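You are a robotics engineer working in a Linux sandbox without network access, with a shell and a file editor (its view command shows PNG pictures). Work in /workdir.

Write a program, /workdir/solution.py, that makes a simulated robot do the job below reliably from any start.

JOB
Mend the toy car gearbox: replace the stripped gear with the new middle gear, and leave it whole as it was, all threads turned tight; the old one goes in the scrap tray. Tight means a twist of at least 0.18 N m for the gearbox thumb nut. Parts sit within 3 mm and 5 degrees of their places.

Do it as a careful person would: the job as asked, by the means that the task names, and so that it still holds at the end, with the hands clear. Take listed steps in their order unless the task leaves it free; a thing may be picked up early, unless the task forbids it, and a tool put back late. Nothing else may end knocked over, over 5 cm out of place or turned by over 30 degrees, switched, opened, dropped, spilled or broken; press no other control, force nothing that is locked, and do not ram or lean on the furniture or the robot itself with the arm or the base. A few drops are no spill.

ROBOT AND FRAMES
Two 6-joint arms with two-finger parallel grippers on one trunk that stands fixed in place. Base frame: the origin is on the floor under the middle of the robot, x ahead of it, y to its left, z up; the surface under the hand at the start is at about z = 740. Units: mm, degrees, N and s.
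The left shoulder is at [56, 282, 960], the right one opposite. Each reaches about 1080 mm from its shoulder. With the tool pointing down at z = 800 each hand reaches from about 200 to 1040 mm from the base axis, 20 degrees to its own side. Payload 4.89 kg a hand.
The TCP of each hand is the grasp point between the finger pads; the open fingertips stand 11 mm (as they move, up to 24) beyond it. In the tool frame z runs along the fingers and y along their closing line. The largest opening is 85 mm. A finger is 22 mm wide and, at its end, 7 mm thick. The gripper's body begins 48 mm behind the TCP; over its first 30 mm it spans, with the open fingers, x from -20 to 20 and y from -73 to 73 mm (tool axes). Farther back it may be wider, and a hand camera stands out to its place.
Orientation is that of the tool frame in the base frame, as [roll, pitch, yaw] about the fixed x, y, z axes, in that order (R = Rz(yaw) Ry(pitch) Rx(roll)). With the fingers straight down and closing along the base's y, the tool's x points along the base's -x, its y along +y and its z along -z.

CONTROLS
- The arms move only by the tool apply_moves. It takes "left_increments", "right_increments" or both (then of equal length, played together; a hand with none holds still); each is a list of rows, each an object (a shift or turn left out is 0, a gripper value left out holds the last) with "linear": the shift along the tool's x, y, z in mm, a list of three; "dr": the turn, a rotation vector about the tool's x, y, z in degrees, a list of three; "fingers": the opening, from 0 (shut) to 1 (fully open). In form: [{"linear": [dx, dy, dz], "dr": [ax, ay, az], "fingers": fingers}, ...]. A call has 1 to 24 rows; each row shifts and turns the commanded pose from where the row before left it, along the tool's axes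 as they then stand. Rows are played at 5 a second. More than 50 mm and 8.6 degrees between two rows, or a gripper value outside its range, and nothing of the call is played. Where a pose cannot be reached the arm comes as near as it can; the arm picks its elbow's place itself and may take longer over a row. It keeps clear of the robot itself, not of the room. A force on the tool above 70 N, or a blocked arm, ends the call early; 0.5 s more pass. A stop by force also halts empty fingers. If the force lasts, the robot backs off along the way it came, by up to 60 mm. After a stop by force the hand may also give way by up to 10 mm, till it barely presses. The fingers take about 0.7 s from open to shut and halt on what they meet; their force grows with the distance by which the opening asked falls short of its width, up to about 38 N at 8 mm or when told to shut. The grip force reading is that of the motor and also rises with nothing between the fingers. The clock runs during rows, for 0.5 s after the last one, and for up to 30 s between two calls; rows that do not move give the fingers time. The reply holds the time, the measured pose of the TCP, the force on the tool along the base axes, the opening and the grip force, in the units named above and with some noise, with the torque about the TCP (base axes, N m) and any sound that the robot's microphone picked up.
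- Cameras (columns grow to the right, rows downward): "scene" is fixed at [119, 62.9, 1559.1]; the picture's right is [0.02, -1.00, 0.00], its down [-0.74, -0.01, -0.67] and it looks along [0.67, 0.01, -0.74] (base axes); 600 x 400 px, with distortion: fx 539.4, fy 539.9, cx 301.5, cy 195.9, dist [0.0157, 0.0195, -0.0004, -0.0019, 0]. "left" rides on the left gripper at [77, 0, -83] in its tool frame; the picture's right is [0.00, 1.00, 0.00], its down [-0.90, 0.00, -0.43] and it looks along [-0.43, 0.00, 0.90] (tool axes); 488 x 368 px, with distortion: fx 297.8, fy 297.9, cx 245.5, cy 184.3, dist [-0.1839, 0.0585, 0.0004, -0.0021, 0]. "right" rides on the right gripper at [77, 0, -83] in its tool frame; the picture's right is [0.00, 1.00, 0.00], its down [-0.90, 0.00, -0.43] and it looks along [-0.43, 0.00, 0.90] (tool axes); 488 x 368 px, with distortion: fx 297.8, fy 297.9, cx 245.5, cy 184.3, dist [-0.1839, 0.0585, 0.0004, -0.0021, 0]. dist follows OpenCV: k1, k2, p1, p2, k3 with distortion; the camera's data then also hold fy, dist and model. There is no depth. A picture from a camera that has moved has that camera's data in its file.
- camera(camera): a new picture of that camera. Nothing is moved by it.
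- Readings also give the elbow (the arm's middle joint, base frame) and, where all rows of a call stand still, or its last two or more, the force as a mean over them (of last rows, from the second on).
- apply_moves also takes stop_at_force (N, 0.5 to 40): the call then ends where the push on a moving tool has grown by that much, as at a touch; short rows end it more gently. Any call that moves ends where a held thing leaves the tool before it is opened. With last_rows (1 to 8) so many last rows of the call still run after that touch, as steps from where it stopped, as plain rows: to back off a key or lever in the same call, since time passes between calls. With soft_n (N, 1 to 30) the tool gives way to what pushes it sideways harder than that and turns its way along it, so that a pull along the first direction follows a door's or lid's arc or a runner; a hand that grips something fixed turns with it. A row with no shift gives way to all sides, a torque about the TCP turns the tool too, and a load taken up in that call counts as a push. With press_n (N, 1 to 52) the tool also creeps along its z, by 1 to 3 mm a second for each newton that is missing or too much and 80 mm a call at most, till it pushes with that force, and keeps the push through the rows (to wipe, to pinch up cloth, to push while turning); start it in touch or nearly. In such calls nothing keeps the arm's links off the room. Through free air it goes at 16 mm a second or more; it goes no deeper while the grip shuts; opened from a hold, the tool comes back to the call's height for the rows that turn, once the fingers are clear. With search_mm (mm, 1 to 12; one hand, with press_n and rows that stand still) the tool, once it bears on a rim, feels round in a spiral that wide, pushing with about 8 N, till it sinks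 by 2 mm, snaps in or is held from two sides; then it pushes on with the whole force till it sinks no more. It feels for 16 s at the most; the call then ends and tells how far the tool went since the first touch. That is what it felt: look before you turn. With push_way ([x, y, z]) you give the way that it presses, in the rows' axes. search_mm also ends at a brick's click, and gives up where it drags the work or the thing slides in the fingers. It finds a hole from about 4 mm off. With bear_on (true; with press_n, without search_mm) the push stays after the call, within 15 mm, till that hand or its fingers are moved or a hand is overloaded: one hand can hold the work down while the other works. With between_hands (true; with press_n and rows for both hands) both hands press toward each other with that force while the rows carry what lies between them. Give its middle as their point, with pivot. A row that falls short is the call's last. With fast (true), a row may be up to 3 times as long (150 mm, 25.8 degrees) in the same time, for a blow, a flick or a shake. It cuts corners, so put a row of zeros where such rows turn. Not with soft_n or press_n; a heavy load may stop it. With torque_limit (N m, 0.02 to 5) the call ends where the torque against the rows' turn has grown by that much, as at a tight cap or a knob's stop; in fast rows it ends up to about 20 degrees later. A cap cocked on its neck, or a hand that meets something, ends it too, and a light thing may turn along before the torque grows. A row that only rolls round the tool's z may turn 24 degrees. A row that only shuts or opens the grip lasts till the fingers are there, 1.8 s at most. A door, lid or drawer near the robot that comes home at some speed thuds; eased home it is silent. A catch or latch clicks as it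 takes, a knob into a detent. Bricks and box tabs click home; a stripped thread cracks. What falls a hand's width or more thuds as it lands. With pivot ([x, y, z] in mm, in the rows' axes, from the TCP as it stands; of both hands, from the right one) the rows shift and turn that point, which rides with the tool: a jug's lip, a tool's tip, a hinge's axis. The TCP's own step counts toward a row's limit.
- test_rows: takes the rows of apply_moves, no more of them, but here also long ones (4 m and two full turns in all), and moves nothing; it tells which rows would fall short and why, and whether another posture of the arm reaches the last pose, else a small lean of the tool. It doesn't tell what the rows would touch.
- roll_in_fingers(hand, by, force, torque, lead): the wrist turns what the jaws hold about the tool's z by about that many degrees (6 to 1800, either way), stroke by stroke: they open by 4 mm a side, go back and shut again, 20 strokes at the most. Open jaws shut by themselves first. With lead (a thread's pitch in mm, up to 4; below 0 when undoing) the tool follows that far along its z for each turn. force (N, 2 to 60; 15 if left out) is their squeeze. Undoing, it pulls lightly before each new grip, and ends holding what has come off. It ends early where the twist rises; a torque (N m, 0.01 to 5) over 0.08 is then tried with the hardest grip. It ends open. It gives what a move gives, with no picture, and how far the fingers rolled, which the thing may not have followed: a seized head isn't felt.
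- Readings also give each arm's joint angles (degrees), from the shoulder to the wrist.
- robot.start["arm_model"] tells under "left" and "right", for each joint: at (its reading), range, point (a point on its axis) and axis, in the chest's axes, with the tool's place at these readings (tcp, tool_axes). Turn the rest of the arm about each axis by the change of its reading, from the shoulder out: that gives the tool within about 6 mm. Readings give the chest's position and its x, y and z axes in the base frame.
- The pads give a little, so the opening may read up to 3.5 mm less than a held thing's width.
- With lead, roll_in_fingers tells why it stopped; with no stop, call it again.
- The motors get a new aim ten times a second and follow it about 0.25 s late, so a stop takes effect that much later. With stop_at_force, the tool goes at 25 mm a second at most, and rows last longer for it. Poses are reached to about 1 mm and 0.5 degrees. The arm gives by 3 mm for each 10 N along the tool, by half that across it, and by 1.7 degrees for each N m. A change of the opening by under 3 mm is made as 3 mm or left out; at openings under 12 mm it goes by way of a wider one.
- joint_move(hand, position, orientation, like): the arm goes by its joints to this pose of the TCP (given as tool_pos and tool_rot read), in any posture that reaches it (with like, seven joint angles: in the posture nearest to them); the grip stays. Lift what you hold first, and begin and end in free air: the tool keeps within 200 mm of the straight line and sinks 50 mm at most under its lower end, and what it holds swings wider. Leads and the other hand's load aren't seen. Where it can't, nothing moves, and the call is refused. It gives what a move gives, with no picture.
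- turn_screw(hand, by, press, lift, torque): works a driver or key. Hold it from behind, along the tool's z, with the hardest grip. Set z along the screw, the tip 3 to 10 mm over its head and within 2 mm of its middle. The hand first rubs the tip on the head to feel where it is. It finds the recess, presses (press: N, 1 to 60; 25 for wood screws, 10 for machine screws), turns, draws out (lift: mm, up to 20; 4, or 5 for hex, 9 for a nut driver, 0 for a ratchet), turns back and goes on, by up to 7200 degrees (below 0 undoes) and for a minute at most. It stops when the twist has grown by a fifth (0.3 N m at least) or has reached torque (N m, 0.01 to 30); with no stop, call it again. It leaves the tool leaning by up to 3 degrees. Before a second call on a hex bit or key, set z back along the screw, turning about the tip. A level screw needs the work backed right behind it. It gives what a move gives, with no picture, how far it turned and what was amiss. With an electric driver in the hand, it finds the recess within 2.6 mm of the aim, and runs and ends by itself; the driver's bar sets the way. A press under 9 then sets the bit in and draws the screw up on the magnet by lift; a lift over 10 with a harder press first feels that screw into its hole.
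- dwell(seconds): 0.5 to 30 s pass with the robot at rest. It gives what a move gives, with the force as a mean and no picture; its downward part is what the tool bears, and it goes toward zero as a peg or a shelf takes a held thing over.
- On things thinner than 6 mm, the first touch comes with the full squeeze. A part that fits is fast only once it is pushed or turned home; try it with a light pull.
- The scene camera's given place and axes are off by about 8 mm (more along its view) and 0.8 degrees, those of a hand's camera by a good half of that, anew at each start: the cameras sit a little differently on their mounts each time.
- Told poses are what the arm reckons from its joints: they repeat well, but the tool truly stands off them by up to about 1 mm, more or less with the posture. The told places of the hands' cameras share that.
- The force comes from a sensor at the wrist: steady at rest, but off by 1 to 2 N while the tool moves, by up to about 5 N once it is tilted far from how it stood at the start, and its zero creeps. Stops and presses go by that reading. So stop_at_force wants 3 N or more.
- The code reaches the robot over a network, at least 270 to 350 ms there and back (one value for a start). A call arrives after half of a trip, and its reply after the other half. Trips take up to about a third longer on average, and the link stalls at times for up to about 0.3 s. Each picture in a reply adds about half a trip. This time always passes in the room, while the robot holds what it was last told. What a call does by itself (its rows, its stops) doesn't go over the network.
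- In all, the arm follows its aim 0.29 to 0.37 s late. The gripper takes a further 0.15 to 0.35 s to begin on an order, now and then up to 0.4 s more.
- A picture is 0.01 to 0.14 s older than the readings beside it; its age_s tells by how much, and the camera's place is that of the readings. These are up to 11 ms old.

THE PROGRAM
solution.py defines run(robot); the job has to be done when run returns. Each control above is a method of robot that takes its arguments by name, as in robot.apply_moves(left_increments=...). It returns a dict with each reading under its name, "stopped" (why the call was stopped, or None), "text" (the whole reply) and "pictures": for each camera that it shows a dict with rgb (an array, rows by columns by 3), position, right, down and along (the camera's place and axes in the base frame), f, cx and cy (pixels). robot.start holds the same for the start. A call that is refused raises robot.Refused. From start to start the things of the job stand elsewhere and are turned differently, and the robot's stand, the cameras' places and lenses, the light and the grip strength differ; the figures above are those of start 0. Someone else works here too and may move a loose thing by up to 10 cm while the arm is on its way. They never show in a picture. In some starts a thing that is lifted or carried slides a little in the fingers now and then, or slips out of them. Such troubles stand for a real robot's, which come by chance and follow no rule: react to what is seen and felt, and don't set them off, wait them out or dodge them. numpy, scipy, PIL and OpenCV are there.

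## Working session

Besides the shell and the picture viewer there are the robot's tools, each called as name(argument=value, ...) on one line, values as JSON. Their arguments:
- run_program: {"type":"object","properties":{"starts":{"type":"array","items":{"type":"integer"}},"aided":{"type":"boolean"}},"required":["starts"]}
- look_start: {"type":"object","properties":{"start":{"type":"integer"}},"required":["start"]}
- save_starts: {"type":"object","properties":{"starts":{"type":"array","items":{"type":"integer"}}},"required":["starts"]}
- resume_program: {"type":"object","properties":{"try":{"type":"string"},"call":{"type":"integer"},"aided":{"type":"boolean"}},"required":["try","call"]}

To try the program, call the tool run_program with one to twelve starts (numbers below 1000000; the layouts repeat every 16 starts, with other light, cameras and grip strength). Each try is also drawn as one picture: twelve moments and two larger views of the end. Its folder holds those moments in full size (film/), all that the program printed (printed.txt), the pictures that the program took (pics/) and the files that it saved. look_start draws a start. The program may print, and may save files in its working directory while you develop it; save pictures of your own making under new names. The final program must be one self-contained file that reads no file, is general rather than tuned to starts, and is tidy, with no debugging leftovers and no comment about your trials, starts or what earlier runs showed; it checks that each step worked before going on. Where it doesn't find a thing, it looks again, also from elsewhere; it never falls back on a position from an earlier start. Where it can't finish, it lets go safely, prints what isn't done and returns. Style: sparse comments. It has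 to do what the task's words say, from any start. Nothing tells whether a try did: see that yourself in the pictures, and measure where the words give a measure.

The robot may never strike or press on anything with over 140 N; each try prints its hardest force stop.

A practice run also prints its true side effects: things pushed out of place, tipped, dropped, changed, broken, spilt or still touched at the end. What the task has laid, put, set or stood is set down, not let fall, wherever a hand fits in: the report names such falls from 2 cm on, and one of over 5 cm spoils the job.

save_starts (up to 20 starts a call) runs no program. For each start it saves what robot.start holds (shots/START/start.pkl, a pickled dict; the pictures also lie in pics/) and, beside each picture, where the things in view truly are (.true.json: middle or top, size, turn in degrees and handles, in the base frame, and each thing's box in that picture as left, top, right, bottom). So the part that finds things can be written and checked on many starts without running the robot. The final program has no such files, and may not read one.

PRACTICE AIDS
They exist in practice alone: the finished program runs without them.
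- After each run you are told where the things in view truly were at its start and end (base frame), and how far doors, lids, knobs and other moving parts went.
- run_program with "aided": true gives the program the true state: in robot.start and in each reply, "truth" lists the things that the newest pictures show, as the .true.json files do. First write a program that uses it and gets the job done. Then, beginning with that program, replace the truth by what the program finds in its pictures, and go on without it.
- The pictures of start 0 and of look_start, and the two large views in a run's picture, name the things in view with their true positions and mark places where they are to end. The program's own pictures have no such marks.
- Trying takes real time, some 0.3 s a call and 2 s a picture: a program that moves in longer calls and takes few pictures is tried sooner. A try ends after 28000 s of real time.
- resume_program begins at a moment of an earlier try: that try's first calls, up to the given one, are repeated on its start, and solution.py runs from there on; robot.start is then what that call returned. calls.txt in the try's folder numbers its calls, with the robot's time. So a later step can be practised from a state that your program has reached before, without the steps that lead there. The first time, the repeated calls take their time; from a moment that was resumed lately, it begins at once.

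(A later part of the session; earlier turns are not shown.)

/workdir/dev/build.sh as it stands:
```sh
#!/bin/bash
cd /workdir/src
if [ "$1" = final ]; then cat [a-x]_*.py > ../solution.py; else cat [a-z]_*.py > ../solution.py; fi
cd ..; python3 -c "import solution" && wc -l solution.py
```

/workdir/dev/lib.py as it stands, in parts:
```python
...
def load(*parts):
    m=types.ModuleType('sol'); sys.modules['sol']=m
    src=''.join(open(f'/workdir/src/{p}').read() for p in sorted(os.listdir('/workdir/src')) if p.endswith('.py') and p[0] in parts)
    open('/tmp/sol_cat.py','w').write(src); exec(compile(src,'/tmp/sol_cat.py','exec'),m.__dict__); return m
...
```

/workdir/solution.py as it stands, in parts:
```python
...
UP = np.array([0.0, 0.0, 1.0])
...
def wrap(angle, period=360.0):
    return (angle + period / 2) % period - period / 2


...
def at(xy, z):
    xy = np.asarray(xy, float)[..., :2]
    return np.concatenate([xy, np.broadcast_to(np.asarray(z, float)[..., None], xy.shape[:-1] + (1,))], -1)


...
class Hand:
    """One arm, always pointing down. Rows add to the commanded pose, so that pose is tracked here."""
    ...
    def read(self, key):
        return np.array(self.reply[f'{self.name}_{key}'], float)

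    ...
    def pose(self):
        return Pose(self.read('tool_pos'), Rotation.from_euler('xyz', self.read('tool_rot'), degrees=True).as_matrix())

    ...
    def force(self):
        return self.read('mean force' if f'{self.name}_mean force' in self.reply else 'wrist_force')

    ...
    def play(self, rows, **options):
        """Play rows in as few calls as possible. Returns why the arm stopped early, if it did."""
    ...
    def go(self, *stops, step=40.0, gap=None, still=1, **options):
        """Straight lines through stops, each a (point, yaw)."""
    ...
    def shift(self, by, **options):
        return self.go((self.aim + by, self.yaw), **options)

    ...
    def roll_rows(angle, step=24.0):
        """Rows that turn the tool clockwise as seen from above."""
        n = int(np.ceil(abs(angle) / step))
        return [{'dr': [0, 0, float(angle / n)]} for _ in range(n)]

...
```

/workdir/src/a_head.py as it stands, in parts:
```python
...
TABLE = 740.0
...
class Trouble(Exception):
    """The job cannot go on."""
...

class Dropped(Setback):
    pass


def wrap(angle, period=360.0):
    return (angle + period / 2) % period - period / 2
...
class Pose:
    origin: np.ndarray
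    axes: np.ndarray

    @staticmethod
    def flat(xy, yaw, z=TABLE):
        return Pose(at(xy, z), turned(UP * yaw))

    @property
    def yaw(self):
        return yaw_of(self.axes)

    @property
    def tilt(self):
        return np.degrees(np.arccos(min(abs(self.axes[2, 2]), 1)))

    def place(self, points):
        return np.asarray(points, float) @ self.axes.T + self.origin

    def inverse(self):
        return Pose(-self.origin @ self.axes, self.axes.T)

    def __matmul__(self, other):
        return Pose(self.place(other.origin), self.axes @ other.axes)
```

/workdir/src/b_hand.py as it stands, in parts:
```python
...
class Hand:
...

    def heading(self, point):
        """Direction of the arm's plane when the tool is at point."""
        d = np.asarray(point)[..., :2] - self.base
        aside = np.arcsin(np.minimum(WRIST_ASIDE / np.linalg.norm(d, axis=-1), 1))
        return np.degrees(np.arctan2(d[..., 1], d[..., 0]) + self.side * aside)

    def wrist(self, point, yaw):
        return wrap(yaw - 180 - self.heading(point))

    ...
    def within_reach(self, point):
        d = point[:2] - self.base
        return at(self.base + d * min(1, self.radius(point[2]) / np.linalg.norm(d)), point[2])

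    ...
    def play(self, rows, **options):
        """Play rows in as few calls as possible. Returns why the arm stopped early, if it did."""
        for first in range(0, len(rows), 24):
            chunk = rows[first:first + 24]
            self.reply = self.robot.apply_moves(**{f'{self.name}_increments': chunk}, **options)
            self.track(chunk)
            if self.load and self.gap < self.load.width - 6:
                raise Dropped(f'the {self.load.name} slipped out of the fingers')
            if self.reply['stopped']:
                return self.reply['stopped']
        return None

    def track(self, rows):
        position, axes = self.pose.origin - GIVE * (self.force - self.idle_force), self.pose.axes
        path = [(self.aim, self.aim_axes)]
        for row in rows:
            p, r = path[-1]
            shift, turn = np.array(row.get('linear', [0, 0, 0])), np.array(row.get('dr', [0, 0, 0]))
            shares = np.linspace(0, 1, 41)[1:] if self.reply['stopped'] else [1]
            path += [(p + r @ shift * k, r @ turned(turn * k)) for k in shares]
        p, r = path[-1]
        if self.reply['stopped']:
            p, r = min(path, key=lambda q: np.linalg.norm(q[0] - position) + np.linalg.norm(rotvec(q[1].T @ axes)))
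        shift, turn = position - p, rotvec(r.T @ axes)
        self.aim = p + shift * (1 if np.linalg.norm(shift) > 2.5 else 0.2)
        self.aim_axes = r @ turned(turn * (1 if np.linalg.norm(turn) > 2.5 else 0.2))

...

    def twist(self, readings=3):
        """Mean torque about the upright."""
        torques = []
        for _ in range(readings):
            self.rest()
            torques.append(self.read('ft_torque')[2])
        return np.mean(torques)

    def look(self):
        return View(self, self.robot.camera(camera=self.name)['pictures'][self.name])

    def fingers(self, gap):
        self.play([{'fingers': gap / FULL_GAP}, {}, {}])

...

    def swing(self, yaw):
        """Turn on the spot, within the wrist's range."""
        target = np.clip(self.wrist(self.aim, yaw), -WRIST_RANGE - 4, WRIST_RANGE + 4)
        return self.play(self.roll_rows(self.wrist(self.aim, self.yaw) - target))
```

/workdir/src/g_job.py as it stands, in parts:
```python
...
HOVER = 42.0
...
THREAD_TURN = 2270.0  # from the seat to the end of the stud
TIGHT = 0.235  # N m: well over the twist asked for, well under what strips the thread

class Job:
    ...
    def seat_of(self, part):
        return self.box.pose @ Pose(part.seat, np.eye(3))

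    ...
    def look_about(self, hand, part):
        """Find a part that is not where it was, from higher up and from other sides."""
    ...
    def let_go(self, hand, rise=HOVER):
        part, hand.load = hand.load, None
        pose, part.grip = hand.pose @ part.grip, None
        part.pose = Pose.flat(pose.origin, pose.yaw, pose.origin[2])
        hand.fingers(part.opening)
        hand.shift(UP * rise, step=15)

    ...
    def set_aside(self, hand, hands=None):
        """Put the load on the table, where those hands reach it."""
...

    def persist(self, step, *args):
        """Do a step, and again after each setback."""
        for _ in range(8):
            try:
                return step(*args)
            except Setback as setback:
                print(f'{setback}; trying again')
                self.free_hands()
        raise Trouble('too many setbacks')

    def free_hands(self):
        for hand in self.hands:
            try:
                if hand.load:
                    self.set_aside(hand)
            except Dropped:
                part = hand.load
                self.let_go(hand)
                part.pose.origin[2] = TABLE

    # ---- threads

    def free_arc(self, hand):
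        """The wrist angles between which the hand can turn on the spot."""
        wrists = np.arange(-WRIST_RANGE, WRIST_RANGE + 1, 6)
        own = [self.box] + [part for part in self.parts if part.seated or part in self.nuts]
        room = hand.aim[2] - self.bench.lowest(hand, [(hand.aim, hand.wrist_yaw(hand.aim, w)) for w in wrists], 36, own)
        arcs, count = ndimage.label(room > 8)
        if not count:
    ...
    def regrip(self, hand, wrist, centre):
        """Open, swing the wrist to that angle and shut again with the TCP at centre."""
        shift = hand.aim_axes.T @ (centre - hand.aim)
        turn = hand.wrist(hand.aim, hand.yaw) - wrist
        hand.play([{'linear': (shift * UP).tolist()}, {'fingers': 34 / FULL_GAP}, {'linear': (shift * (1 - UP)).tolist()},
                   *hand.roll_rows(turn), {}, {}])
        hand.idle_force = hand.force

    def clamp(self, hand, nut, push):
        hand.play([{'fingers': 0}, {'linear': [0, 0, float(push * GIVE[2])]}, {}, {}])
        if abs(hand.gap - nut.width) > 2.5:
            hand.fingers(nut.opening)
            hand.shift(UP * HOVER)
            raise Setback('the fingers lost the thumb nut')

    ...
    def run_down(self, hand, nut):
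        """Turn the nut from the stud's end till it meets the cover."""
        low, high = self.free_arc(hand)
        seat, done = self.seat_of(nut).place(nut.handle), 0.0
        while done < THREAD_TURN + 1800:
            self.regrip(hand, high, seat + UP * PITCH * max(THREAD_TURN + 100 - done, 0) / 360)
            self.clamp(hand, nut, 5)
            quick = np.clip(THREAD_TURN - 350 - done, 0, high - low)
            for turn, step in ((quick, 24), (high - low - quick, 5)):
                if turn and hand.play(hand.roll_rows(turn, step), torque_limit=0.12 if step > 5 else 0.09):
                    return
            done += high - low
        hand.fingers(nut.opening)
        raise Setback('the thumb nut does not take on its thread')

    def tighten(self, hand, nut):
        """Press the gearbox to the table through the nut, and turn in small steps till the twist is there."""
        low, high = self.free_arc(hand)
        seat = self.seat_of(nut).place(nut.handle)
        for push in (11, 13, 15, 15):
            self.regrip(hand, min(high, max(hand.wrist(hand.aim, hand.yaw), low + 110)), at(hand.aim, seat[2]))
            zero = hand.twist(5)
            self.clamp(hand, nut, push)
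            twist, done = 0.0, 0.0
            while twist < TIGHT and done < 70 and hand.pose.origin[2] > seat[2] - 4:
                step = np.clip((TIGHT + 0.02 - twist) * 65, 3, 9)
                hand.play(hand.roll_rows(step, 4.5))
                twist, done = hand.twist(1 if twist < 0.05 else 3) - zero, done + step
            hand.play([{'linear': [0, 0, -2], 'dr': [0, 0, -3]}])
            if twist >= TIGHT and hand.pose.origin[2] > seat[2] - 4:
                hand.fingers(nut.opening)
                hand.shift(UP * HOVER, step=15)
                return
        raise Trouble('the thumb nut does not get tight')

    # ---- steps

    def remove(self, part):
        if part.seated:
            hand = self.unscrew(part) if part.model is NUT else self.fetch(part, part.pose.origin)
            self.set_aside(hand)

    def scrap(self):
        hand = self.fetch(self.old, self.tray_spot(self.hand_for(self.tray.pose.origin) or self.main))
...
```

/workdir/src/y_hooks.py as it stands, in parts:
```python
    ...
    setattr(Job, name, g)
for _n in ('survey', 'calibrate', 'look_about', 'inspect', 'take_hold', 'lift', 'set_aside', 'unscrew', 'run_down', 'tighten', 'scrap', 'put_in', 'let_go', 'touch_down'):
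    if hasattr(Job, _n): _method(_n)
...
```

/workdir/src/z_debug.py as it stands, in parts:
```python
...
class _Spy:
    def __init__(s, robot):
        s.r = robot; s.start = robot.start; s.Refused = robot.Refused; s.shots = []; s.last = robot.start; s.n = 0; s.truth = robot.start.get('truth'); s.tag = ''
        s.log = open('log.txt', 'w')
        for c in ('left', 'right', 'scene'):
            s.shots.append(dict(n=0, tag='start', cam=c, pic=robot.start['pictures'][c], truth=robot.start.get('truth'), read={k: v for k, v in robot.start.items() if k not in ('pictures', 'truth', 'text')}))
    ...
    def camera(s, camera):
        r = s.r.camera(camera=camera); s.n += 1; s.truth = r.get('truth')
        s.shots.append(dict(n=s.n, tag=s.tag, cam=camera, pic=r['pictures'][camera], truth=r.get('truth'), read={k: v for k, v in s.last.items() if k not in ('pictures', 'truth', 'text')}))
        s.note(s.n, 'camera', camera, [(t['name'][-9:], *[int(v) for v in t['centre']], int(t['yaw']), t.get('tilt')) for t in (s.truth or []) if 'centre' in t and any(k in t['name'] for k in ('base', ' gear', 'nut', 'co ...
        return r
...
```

```bash
cd /workdir && awk '/>> put_in cover/{f=1} />> put_in thumb/{f=0} f' runs/017_start2/log.txt | cut -c1-330
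```

```text
>> put_in cover
>> take_hold left cover
206 L 555.3 7 P 738.6 194.2 854.7 R -180.0 -0.1 -173.5 F -0.2 -0.4 -0.1 T 0.06 -0.06 0.0 gap 58.5 0.1  
207 camera left [('rbox base', 676, 40, 766, -174, 0), ('irst gear', 701, 43, 758, -174, 0), ('ddle gear', 663, 38, 768, 121, 0), ('rive gear', 625, 34, 782, -97, 0), ('box cover', 676, 188, 786, -174, 0), ('thumb nut', 540, 116, 748, -54, 0), ('thumb nut', 652, -68, 748, -53, 0), ('pped gear', 424, -99, 754, 162, 0), ('crap tra
    search COVER -> (723.9 191.9 740.0 y-176.8 t0.0) score 0.59
    fit COVER (723.9 191.9 740.0 y-176.8 t0.0) -> (721.6 192.9 740.0 y-174.0 t0.0) share 0.53
    fit COVER (675.9 187.9 740.0 y-173.8 t0.0) -> (675.1 188.0 740.0 y-173.9 t0.0) share 0.89
208 L 557.4 2 P 738.0 194.5 854.5 R -180.0 -0.1 -174.0 F 0.0 -0.3 0.4 T 0.06 -0.03 -0.01 gap 58.5 0.1  
209 L 560.0 8 P 737.6 194.5 826.0 R -180.0 -0.1 -174.0 F 0.0 -0.14 0.25 T -0.02 -0.04 0.0 gap 58.5 0.1  
210 L 562.5 7 P 737.9 194.5 812.3 R -180.0 -0.1 -174.0 F -0.11 -0.16 0.09 T 0.02 -0.06 0.0 gap 58.5 0.1  
211 L 564.7 3 P 737.9 194.5 812.5 R 179.9 -0.1 -174.0 F -0.18 -0.09 0.39 T -0.02 0.04 0.02 gap 36.7 32.8  
>> lift left cover
212 L 566.4 3 P 737.7 194.2 819.8 R -180.0 0.0 -174.0 F -0.1 -0.1 -3.6 T 0.01 -0.1 0.02 gap 36.7 32.0  
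213 L 569.3 18 P 738.1 132.1 874.8 R 179.9 0.0 -174.0 F 0.2 0.1 -0.1 T 0.0 0.01 0.01 gap 0.0 25.7 stopped in row 10 (left hand): the held thing left the tool; the commanded pose is now the measured one 
!! put_in Dropped('the cover slipped out of the fingers')
>> set_aside left
214 L 572.8 9 P 743.9 186.8 855.6 R -178.5 2.3 -174.3 F 0.7 -18.6 61.8 T -0.35 -0.36 -0.02 gap 0.0 23.4  
!! set_aside Dropped('the cover slipped out of the fingers')
>> let_go left
215 L 575.7 3 P 739.1 194.5 824.1 R -179.9 0.1 -174.3 F -0.07 -4.71 19.59 T 0.06 -0.08 0.0 gap 62.8 1.0  
216 L 578.4 4 P 738.5 194.8 864.3 R -180.0 -0.1 -174.3 F -0.3 -0.5 -0.4 T 0.06 -0.04 0.0 gap 58.9 0.1  
>> put_in cover
>> take_hold left cover
217 L 580.1 3 P 747.3 185.1 853.5 R -180.0 -0.1 -174.3 F -0.3 0.0 0.3 T 0.01 -0.06 0.01 gap 58.9 0.1  
218 camera left [('rbox base', 676, 40, 766, -174, 0), ('irst gear', 701, 43, 758, -174, 0), ('ddle gear', 663, 38, 768, 121, 0), ('rive gear', 625, 34, 782, -97, 0), ('box cover', 684, 183, 786, -173, 0), ('thumb nut', 540, 116, 748, -54, 0), ('thumb nut', 652, -68, 748, -53, 0), ('pped gear', 424, -99, 754, 162, 0), ('crap tra
    search COVER -> (732.4 188.7 740.0 y-174.2 t0.0) score 0.58
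    fit COVER (732.4 188.7 740.0 y-174.2 t0.0) -> (729.5 188.4 740.0 y-173.0 t0.0) share 0.52
    fit COVER (684.4 178.7 740.0 y-174.2 t0.0) -> (683.6 182.8 740.0 y-173.0 t0.0) share 0.90
219 L 582.2 2 P 746.5 190.2 854.0 R -179.9 -0.1 -172.7 F 0.2 -0.4 0.5 T 0.07 0.03 -0.02 gap 58.9 0.0  
220 L 584.9 8 P 746.6 190.7 826.6 R 180.0 -0.1 -172.7 F -0.05 -0.14 0.37 T 0.05 -0.04 0.01 gap 58.9 0.1  
221 L 586.3 2 P 746.6 190.7 826.7 R -180.0 -0.1 -173.2 F -0.2 -0.3 0.4 T 0.05 -0.03 0.0 gap 58.9 0.0  
222 L 587.8 2 P 746.2 189.7 826.4 R -180.0 -0.1 -173.2 F -0.2 -0.1 0.3 T 0.01 -0.05 0.0 gap 58.9 0.0  
223 L 589.3 2 P 745.9 191.1 826.5 R -179.9 -0.1 -172.7 F 0.0 -0.5 0.3 T 0.08 -0.02 0.0 gap 58.9 0.2  
224 L 591.8 7 P 746.0 191.0 811.7 R -179.9 -0.1 -172.7 F 0.04 -0.17 0.34 T 0.09 -0.02 0.02 gap 58.9 0.2  
225 L 594.0 3 P 746.0 191.1 811.8 R 179.9 0.1 -172.7 F -0.21 -0.29 0.42 T -0.01 -0.15 -0.02 gap 36.7 32.8  
>> lift left cover
226 L 595.7 3 P 746.0 191.2 818.9 R 179.8 0.2 -172.7 F -0.1 -0.3 -3.7 T 0.05 -0.1 0.01 gap 36.7 32.2  
227 L 600.4 18 P 738.4 45.6 876.9 R -179.8 0.1 -173.2 F 0.2 0.2 -2.9 T -0.01 -0.06 0.02 gap 36.7 32.5  
228 camera left [('rbox base', 676, 40, 766, -174, 0), ('irst gear', 701, 43, 758, -174, 0), ('ddle gear', 663, 38, 768, 121, 0), ('rive gear', 625, 34, 782, -97, 0), ('box cover', 677, 39, 851, -173, 0), ('thumb nut', 540, 116, 748, -54, 0), ('thumb nut', 652, -68, 748, -53, 0), ('pped gear', 424, -99, 754, 162, 0), ('crap tray
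    fit COVER (675.9 38.1 805.1 y-173.5 t0.3) -> (675.9 38.1 805.0 y-173.3 t0.3) share 0.72
229 L 602.4 2 P 738.6 46.7 876.7 R 179.9 -0.2 -173.7 F 0.1 0.2 -3.0 T -0.02 -0.08 0.03 gap 36.7 33.4  
230 L 603.9 2 P 738.7 46.6 876.8 R 179.9 -0.1 -173.2 F 0.1 0.2 -2.9 T -0.03 -0.09 0.03 gap 36.7 32.7  
>> touch_down left
231 L 609.7 24 P 738.5 46.9 829.0 R 179.9 -0.1 -173.2 F 0.1 0.0 -2.8 T 0.0 -0.08 0.02 gap 36.7 33.0  
232 L 612.4 9 P 738.6 46.7 817.9 R 179.9 -0.1 -173.2 F -0.55 0.35 1.75 T 0.04 -0.11 0.01 gap 36.7 33.0 stopped in row 9 (left hand): the force on the tool changed by as much as was asked; the commanded pose now lies on the row's line, as far along as the tool got 
>> let_go left
233 L 614.5 3 P 738.6 46.7 817.9 R 179.9 -0.1 -173.2 F 0.0 -0.16 -0.27 T 0.03 0.02 0.0 gap 58.1 0.1  
234 L 616.3 4 P 738.8 46.5 859.7 R 179.9 -0.1 -173.2 F -0.1 0.2 -0.2 T -0.05 -0.04 0.01 gap 58.5 0.1  
>> inspect left gearbox
235 L 618.7 4 P 675.8 39.6 870.1 R 179.9 -0.1 -173.7 F 0.3 0.1 -0.1 T -0.01 0.04 0.0 gap 85.0 0.0  
236 camera left [('rbox base', 676, 40, 766, -174, 0), ('irst gear', 701, 43, 758, -173, 0), ('ddle gear', 663, 38, 768, 121, 0), ('rive gear', 626, 34, 782, -97, 0), ('box cover', 677, 40, 793, -173, 0), ('thumb nut', 540, 116, 748, -54, 0), ('thumb nut', 652, -68, 748, -53, 0), ('pped gear', 424, -99, 754, 162, 0), ('crap tray
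    search COVERED_BOX -> (675.7 39.4 740.0 y-173.6 t0.0) score 0.72
    fit COVERED_BOX (675.7 39.4 740.0 y-173.6 t0.0) -> (676.4 39.5 740.0 y-173.3 t0.0) share 0.82
    fit COVERED_BOX (675.7 39.4 740.0 y-173.6 t0.0) -> (676.4 39.5 740.0 y-173.3 t0.0) share 0.82
```

```bash
cd /workdir && sed -n 34,75p runs/017_start2/log.txt | cut -c1-180; cat > dev/exp.sh <<'E'
#!/bin/bash
# solution.py = library parts + an experiment file + debug wrapper
cd /workdir/src; cat [a-x]_*.py $1 y_hooks.py z_debug.py > ../solution.py; cd ..; python3 -c "import solution" && echo ok
E
chmod +x dev/exp.sh; cat > /tmp/e1.py <<'E'

def run(robot):
    h = Hand.__new__(Hand)
    h.robot, h.name, h.reply, h.side = robot, 'left', robot.start, 1
    h.base = np.array([56., 282.]); h.aim, h.aim_axes = h.pose.origin, h.pose.axes
    h.mount = np.zeros(6); h.calibrated = True; h.load = None; h.idle_force = np.zeros(3)
    def show(tag):
        r = robot.camera(camera='scene')
        T = r['truth']
        b = [t for t in T if t['name'] == 'gearbox base'] or [t for t in T if t['name'] == 'gearbox cover']
        n = [(t['centre'], t['yaw']) for t in T if 'nut' in t['name'] and t['centre'][2] > 770]
        print(tag, 'tool yaw %.1f' % h.pose.yaw, 'T', h.read('ft_torque')[2], 'F', h.force[2], 'box', b[0]['centre'], b[0]['yaw'], n, h.reply['stopped'])
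    show('start')
    for limit in (0.12, 0.16, 0.2, 0.24, 0.28, 0.32, 0.24, 0.24):
        h.play([{'fingers': 34 / 85}, {}, {}])
        h.go((at(h.aim, 815), h.yaw + 10))
        h.play([{'fingers': 0}, {'linear': [0, 0, 4]}, {}, {}])
        y = h.pose.yaw
        h.play(h.roll_rows(48, 2), torque_limit=limit)
        show('limit %.2f turned %.1f' % (limit, wrap(y - h.pose.yaw)))
        h.play([{'linear': [0, 0, -3]}])
    h.play([{'fingers': 40 / 85}, {}, {}])
    h.shift(UP * 40)
E
dev/exp.sh /tmp/e1.py
```

```text
    search CLOSED_BOX -> (672.0 38.0 740.0 y-177.0 t0.0) score 0.88
    fit CLOSED_BOX (672.0 38.0 740.0 y-177.0 t0.0) -> (670.9 38.9 740.0 y-176.7 t0.0) share 0.78
>> unscrew thumb nut
>> take_hold left thumb nut
28 L 72.4 5 P 673.9 -0.4 864.2 R -179.9 0.1 -86.6 F 0.1 0.4 0.0 T -0.07 0.03 0.01 gap 40.6 0.1  
29 camera left [('rbox base', 671, 39, 766, -177, 0), ('ddle gear', 748, -174, 750, 84, 0), ('rive gear', 621, 36, 782, -177, 0), ('box cover', 671, 39, 793, -177, 0), ('thumb nut'
    search COVERED_BOX -> (670.9 30.9 740.0 y-179.7 t0.0) score 0.43
    fit COVERED_BOX (670.9 30.9 740.0 y-179.7 t0.0) -> (671.3 39.3 740.0 y-176.7 t0.0) share 0.88
    fit COVERED_BOX (670.9 38.9 740.0 y-176.7 t0.0) -> (671.3 39.3 740.0 y-176.7 t0.0) share 0.88
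30 L 74.4 2 P 674.4 -0.8 856.3 R -179.9 0.1 -86.6 F 0.3 0.1 0.4 T -0.06 0.02 0.01 gap 40.6 0.0  
31 L 77.0 8 P 673.8 -0.2 829.2 R -179.9 0.1 -86.6 F 0.06 -0.24 0.48 T 0.09 0.01 0.01 gap 40.6 0.2  
32 L 78.5 2 P 673.8 -0.2 829.2 R -179.9 0.1 -86.6 F -0.1 -0.3 0.4 T 0.06 -0.02 0.01 gap 40.6 0.1  
33 L 80.0 2 P 673.6 -1.5 829.3 R -179.9 0.1 -86.6 F 0.2 -0.1 0.5 T 0.03 0.01 0.01 gap 40.6 0.0  
34 L 81.5 2 P 673.8 -0.5 829.3 R 179.9 -0.2 -87.0 F -0.1 -0.2 0.4 T 0.03 -0.05 -0.01 gap 40.6 0.1  
35 L 83.9 7 P 673.6 -0.7 815.1 R 179.9 -0.2 -87.0 F 0.22 -0.42 0.49 T 0.08 0.02 0.01 gap 40.6 0.2  
36 L 86.1 3 P 673.6 -0.8 815.3 R 179.9 -0.2 -87.0 F -0.02 -0.56 0.68 T 0.05 0.04 0.01 gap 26.1 32.7  
37 L 90.8 17 P 673.5 -0.8 815.2 R 179.8 -0.2 -12.0 F 0.03 -0.24 0.23 T -0.02 -0.01 0.0 gap 33.9 0.1  
38 L 93.0 4 P 673.4 -1.0 815.1 R 179.9 0.2 -12.0 F -1.29 0.6 6.27 T 0.02 0.09 0.01 gap 26.1 32.8  
39 L 95.9 9 P 673.6 -1.1 814.9 R 179.9 0.1 35.8 F 0.0 0.0 0.7 T -0.05 0.01 -0.01 gap 26.1 33.2  
40 L 99.4 12 P 673.7 -0.5 815.8 R 179.9 -0.1 -36.0 F -0.3 0.0 2.7 T 0.03 0.06 -0.04 gap 26.1 33.2  
41 L 104.7 20 P 673.6 -0.5 815.7 R 179.7 0.3 -12.1 F 0.02 -0.27 0.02 T 0.04 -0.03 0.03 gap 33.9 0.1  
42 L 107.0 4 P 673.6 -0.5 815.8 R 179.7 0.3 -12.1 F 0.01 -0.21 0.1 T 0.06 -0.03 0.03 gap 25.7 32.3  
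43 L 110.8 14 P 673.5 -0.3 816.6 R 179.8 -0.1 -36.3 F -0.3 -0.3 0.1 T 0.02 0.03 -0.03 gap 25.7 32.7  
44 L 116.1 19 P 673.9 -0.7 816.7 R -179.9 0.1 -11.9 F 0.11 -0.23 0.25 T 0.01 0.02 0.02 gap 34.3 0.1  
45 L 118.4 4 P 673.9 -0.7 816.8 R -179.9 0.0 -11.8 F 0.28 0.08 0.18 T -0.01 0.01 0.03 gap 25.4 31.8  
46 L 122.2 14 P 673.9 -0.8 817.7 R 180.0 0.0 -36.2 F 0.4 -0.3 0.1 T 0.06 0.01 -0.03 gap 25.4 33.0  
47 L 127.7 20 P 673.7 -1.0 817.9 R 179.8 0.3 -11.8 F 0.08 -0.19 0.22 T -0.02 -0.02 0.02 gap 33.9 0.1  
48 L 130.0 4 P 673.8 -0.9 818.0 R 179.9 0.2 -11.7 F 0.34 0.35 0.29 T -0.01 0.0 0.03 gap 26.1 32.9  
49 L 133.8 14 P 673.7 -1.0 819.0 R 179.9 0.0 -36.0 F -0.3 0.2 2.6 T 0.01 -0.01 -0.02 gap 26.1 33.2  
50 L 139.3 20 P 673.5 -1.2 819.0 R -179.9 0.2 -12.3 F 0.1 -0.15 0.12 T 0.0 -0.03 0.03 gap 33.9 0.0  
51 L 141.5 4 P 673.6 -1.2 819.1 R -179.9 0.2 -12.3 F 0.03 -0.02 0.38 T 0.01 -0.03 0.01 gap 25.7 32.7  
52 L 145.4 14 P 673.3 -0.3 820.4 R -179.9 0.0 -36.2 F -0.2 0.3 2.5 T -0.02 0.01 -0.03 gap 25.7 33.0  
53 L 150.4 19 P 674.0 -0.9 820.1 R 179.9 0.3 -12.1 F 0.26 -0.03 0.15 T 0.0 0.03 0.01 gap 34.3 0.0  
54 L 153.0 4 P 674.1 -0.8 820.1 R 179.9 0.2 -12.1 F 0.5 0.52 0.46 T 0.01 0.03 0.0 gap 25.4 33.0  
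55 L 156.8 14 P 673.9 -0.2 821.1 R -180.0 -0.1 -35.9 F -0.1 0.3 2.3 T -0.01 -0.01 -0.01 gap 25.4 33.0  
56 L 162.2 20 P 673.7 -0.4 821.0 R -180.0 0.2 -11.7 F 0.16 -0.21 0.18 T 0.0 0.0 0.02 gap 33.9 0.0  
57 L 164.7 4 P 673.7 -0.3 821.1 R -179.9 0.2 -11.7 F 0.43 0.55 0.38 T 0.01 0.01 0.02 gap 26.1 32.2  
58 L 168.6 14 P 673.6 -0.3 821.6 R 179.9 -0.1 -35.9 F -0.1 -0.1 0.2 T 0.03 -0.03 -0.01 gap 26.1 32.7  
59 L 174.2 20 P 673.5 -0.7 821.7 R 179.8 0.1 -12.0 F 0.22 -0.15 0.28 T 0.04 0.0 0.0 gap 33.9 0.1  
60 L 176.7 4 P 673.5 -0.8 821.8 R 179.8 0.1 -12.0 F 0.05 -0.02 0.2 T 0.01 -0.02 0.01 gap 25.7 32.5  
61 L 180.6 14 P 673.7 -0.7 821.8 R 179.9 0.1 -36.1 F -0.1 0.0 0.1 T 0.0 -0.01 0.0 gap 25.7 33.0  
62 L 182.6 5 P 673.6 -0.8 825.4 R 179.9 0.1 -36.1 F -0.06 -0.16 -0.05 T 0.05 -0.02 -0.01 gap 25.7 32.3  
ok
```

resume_program(try="017_start2", call=274, aided=true)

```text
start 2: the program crashed; ended at 740 s after 0 calls; force stops 0; side effects: drive nut1 is still touched; picture: runs/018_start2/film.png
truly, at the start (base frame, mm): gearbox base middle [671.0, 39.0, 766.0], turned -177.0 degrees; middle gear middle [748.0, -174.0, 750.0], turned 84.0 degrees; drive gear middle [621.0, 36.0, 782.0], turned -177.0 degrees; gearbox cover middle [671.0, 39.0, 793.0], turned -177.0 degrees; gearbox thumb nut middle [668.0, 79.0, 793.0], turned -177.0 degrees; gearbox thumb nut middle [673.0, -1.0, 793.0], turned -177.0 degrees; scrap tray inside top [424.0, -99.0, 744.0], turned -135.0 degrees; gearbox leaflet middle [876.0, -321.0, 873.0], turned -145.0 degrees; circuit breaker middle [916.0, 110.0, 777.0], turned -135.0 degrees; circuit breaker middle [946.0, 150.0, 777.0], turned -135.0 degrees; scrap tray middle [424.0, -99.0, 751.0], turned -135.0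 degrees
truly, at the end (base frame, mm): gearbox base middle [678.0, 40.0, 766.0], turned -174.0 degrees; middle gear middle [665.0, 39.0, 768.0], turned 120.0 degrees; drive gear middle [628.0, 35.0, 782.0], turned -100.0 degrees; gearbox cover middle [679.0, 41.0, 793.0], turned -174.0 degrees; gearbox thumb nut middle [540.0, 116.0, 748.0], turned -54.0 degrees; gearbox thumb nut middle [681.0, 0.0, 793.0], turned -45.0 degrees; stripped gear middle [424.0, -99.0, 754.0], turned 162.0 degrees; scrap tray inside top [424.0, -99.0, 744.0], turned -135.0 degrees; circuit breaker middle [916.0, 110.0, 777.0], turned -135.0 degrees; scrap tray middle [424.0, -99.0, 751.0], turned -135.0 degrees; circuit breaker middle [946.0, 150.0, 777.0], turned -135.0 degrees; circuit breaker middle [985.0, 182.0, 777.0], turned -135.0 degrees; earth leakage switch middle [1032.0, 57.0, 777.0], turned -135.0 degrees; gearbox leaflet middle [876.0, -321.0, 873.0], turned -145.0 degrees; circuit breaker middle [1018.0, 219.0, 777.0], turned -135.0 degrees; blank module middle [1080.0, 107.0, 773.0], turned -135.0 degrees
Traceback (most recent call last):
  File "solution.py", line 1277, in run
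    spy = _Spy(robot); globals()['SPY'] = spy
  File "solution.py", line 1259, in __init__
    s.shots.append(dict(n=0, tag='start', cam=c, pic=robot.start['pictures'][c], truth=robot.start.get('truth'), read={k: v for k, v in robot.start.items() if k not in ('pictures', 'truth', 'text')}))
                                                     ~~~~~~~~~~~~~~~~~~~~~~~^^^
KeyError: 'left'
```

```bash
cd /workdir && sed -i "s/for c in ('left', 'right', 'scene'):/for c in robot.start.get('pictures') or ():/" src/z_debug.py && dev/exp.sh /tmp/e1.py
```

```text
ok
```

resume_program(try="017_start2", call=274, aided=true)

```text
start 2: the program ran to its end; ended at 831 s after 51 calls; force stops 0; side effects: none; picture: runs/019_start2/film.png
truly, at the start (base frame, mm): gearbox base middle [671.0, 39.0, 766.0], turned -177.0 degrees; middle gear middle [748.0, -174.0, 750.0], turned 84.0 degrees; drive gear middle [621.0, 36.0, 782.0], turned -177.0 degrees; gearbox cover middle [671.0, 39.0, 793.0], turned -177.0 degrees; gearbox thumb nut middle [668.0, 79.0, 793.0], turned -177.0 degrees; gearbox thumb nut middle [673.0, -1.0, 793.0], turned -177.0 degrees; scrap tray inside top [424.0, -99.0, 744.0], turned -135.0 degrees; gearbox leaflet middle [876.0, -321.0, 873.0], turned -145.0 degrees; circuit breaker middle [916.0, 110.0, 777.0], turned -135.0 degrees; circuit breaker middle [946.0, 150.0, 777.0], turned -135.0 degrees; scrap tray middle [424.0, -99.0, 751.0], turned -135.0 degrees
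truly, at the end (base frame, mm): gearbox base middle [677.0, 38.0, 766.0], turned -169.0 degrees; drive gear middle [627.0, 28.0, 782.0], turned -95.0 degrees; gearbox cover middle [677.0, 38.0, 793.0], turned -169.0 degrees; gearbox thumb nut middle [540.0, 116.0, 748.0], turned -54.0 degrees; gearbox thumb nut middle [683.0, -2.0, 793.0], turned -56.0 degrees; stripped gear middle [424.0, -99.0, 754.0], turned 162.0 degrees; scrap tray inside top [424.0, -99.0, 744.0], turned -135.0 degrees; circuit breaker middle [916.0, 110.0, 777.0], turned -135.0 degrees; scrap tray middle [424.0, -99.0, 751.0], turned -135.0 degrees; earth leakage switch middle [1032.0, 57.0, 777.0], turned -135.0 degrees; gearbox leaflet middle [876.0, -321.0, 873.0], turned -145.0 degrees
start tool yaw -179.4 T -0.12 F 0.6 box [678.0, 40.0, 766.0] -174.0 [([681.0, 0.0, 793.0], -45.0)] stopped in row 6 (left hand): the torque grew by the amount asked; the commanded pose is now the measured one
limit 0.12 turned 0.6 tool yaw -169.7 T -0.12 F 1.1 box [678.0, 40.0, 766.0] -174.0 [([681.0, 0.0, 793.0], -46.0)] stopped in row 3 (left hand): the torque grew by the amount asked; the commanded pose is now the measured one
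limit 0.16 turned 2.4 tool yaw -161.7 T -0.06 F 0.6 box [678.0, 40.0, 766.0] -174.0 [([682.0, 0.0, 793.0], -49.0)] stopped in row 3 (left hand): the torque grew by the amount asked; the commanded pose is now the measured one
limit 0.20 turned 4.6 tool yaw -155.7 T -0.17 F 1.5 box [678.0, 40.0, 766.0] -174.0 [([682.0, 0.0, 793.0], -49.0)] stopped in row 3 (left hand): the torque grew by the amount asked; the commanded pose is now the measured one
limit 0.24 turned 15.8 tool yaw -161.0 T -0.21 F 0.6 box [678.0, 39.0, 766.0] -173.0 [([682.0, -1.0, 793.0], -53.0)] stopped in row 9 (left hand): the torque grew by the amount asked; the commanded pose is now the measured one
limit 0.28 turned 14.3 tool yaw -164.7 T -0.16 F 0.2 box [678.0, 39.0, 766.0] -173.0 [([682.0, -1.0, 793.0], -57.0)] stopped in row 8 (left hand): the torque grew by the amount asked; the commanded pose is now the measured one
limit 0.32 turned 11.2 tool yaw -165.8 T -0.2 F 0.9 box [678.0, 38.0, 766.0] -172.0 [([683.0, -1.0, 793.0], -58.0)] stopped in row 7 (left hand): the torque grew by the amount asked; the commanded pose is now the measured one
limit 0.24 turned 10.0 tool yaw -165.3 T -0.18 F 0.0 box [678.0, 38.0, 766.0] -171.0 [([683.0, -1.0, 793.0], -57.0)] stopped in row 7 (left hand): the torque grew by the amount asked; the commanded pose is now the measured one
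limit 0.24 turned 9.5 tool yaw -164.3 T -0.17 F 0.4 box [677.0, 38.0, 766.0] -170.0 [([683.0, -2.0, 793.0], -56.0)] stopped in row 7 (left hand): the torque grew by the amount asked; the commanded pose is now the measured one
```

```bash
cd /workdir && python3 - <<'E'
import re
p='src/b_hand.py'; s=open(p).read()
s=s.replace("""            if self.load and self.gap < self.load.width - 6:
                raise Dropped(f'the {self.load.name} slipped out of the fingers')
""","""            if self.load and self.gap < self.load.width - 6:
                raise Dropped(self, self.unload())
""")
s=s.replace("""    def track(self, rows):""","""    def unload(self):
        part, self.load = self.load, None
        pose, part.grip = self.pose @ part.grip, None
        part.pose = Pose.flat(pose.origin, pose.yaw, pose.origin[2])
        return part

    def track(self, rows):""")
a=s.index("    def twist(self, readings=3):"); b=s.index("    def look(self):")
s=s[:a]+s[b:]
s=s.replace("""    def heading(self, point):""","""    @property
    def twist(self):
        return self.read('ft_torque')[2]

    def heading(self, point):""")
a=s.index("\n    def swing(self, yaw):")
s=s[:a]
open(p,'w').write(s)

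p='src/a_head.py'; s=open(p).read()
s=s.replace("""class Dropped(Setback):
    pass
""","""class Dropped(Setback):
    def __init__(self, hand, part):
        super().__init__(f'the {part.name} slipped out of the fingers')
        self.hand, self.part = hand, part
""")
open(p,'w').write(s)

p='src/g_job.py'; s=open(p).read()
s=s.replace("""        part, hand.load = hand.load, None
        pose, part.grip = hand.pose @ part.grip, None
        part.pose = Pose.flat(pose.origin, pose.yaw, pose.origin[2])
        hand.fingers(part.opening)
""","""        hand.fingers(hand.unload().opening)
""")
a=s.index("    def persist(self"); b=s.index("    # ---- threads")
s=s[:a]+'''    def persist(self, step, *args):
        """Do a step, and again after each setback."""
        fallen = None
        for _ in range(8):
            try:
                if fallen:
                    self.recover(fallen.hand, fallen.part)
                    fallen = None
                self.free_hands()
                return step(*args)
            except Setback as setback:
                print(f'{setback}; trying again')
                fallen = setback if isinstance(setback, Dropped) else fallen
        raise Trouble('too many setbacks')

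    def recover(self, hand, part):
        hand.go((hand.within_reach(at(hand.aim, max(hand.aim[2] + 30, 920))), hand.yaw))
        part.pose.origin[2] = TABLE
        self.look_about(hand, part)

    def free_hands(self):
        for hand in self.hands:
            if hand.load:
                self.set_aside(hand)

'''+s[b:]
a=s.index("    def tighten(self"); b=s.index("    # ---- steps")
s=s[:a]+'''    def tighten(self, hand, nut):
        """Press the gearbox to the table through the nut, and turn in small steps till the twist is there."""
        low, high = self.free_arc(hand)
        seat = self.seat_of(nut).place(nut.handle)
        for push in (15, 18, 21):
            self.regrip(hand, min(high, max(hand.wrist(hand.aim, hand.yaw), low + 80)), at(hand.aim, seat[2]))
            zero = hand.twist
            self.clamp(hand, nut, push)
            for _ in range(8):
                hand.play(hand.roll_rows(8, 4))
                if hand.twist - zero >= TIGHT:
                    hand.play([{}, {}, {'linear': [0, 0, -2]}])
                    hand.fingers(nut.opening)
                    hand.shift(UP * HOVER, step=15)
                    return
        hand.fingers(nut.opening)
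        raise Trouble('the thumb nut does not get tight')

'''+s[b:]
s=s.replace("TIGHT = 0.235  #","TIGHT = 0.27  #")
s=s.replace("THREAD_TURN - 350 - done","THREAD_TURN - 450 - done")
open(p,'w').write(s)
E
sed -i "s/'let_go', 'touch_down')/'let_go', 'touch_down', 'recover')/" src/y_hooks.py; dev/build.sh
cat > dev/brief.py <<'E'
import sys,glob,re
for d in sorted(glob.glob('/workdir/runs/%s_start*'%sys.argv[1]),key=lambda d:int(d.split('start')[1])):
    L=open(d+'/log.txt').read().split('\n'); out=[]
    for i,l in enumerate(L):
        if l.startswith('!!') or l.startswith('>> look_about') or l.startswith('>> recover'): out.append('%d:%s'%(i+1,l[:90]))
    T=[];f=0
    for l in L:
        if l.startswith('>>'): f=l.startswith('>> tighten'); T+=['|'] if f else []
        elif f and re.match(r'\d+ [LR] \S+ 2 P',l): T.append(l.split(' T ')[1].split()[2])
    print(d.split('/')[-1],' '.join(T)); [print('    ',o) for o in out[:14]]
E
```

```text
1255 solution.py
```

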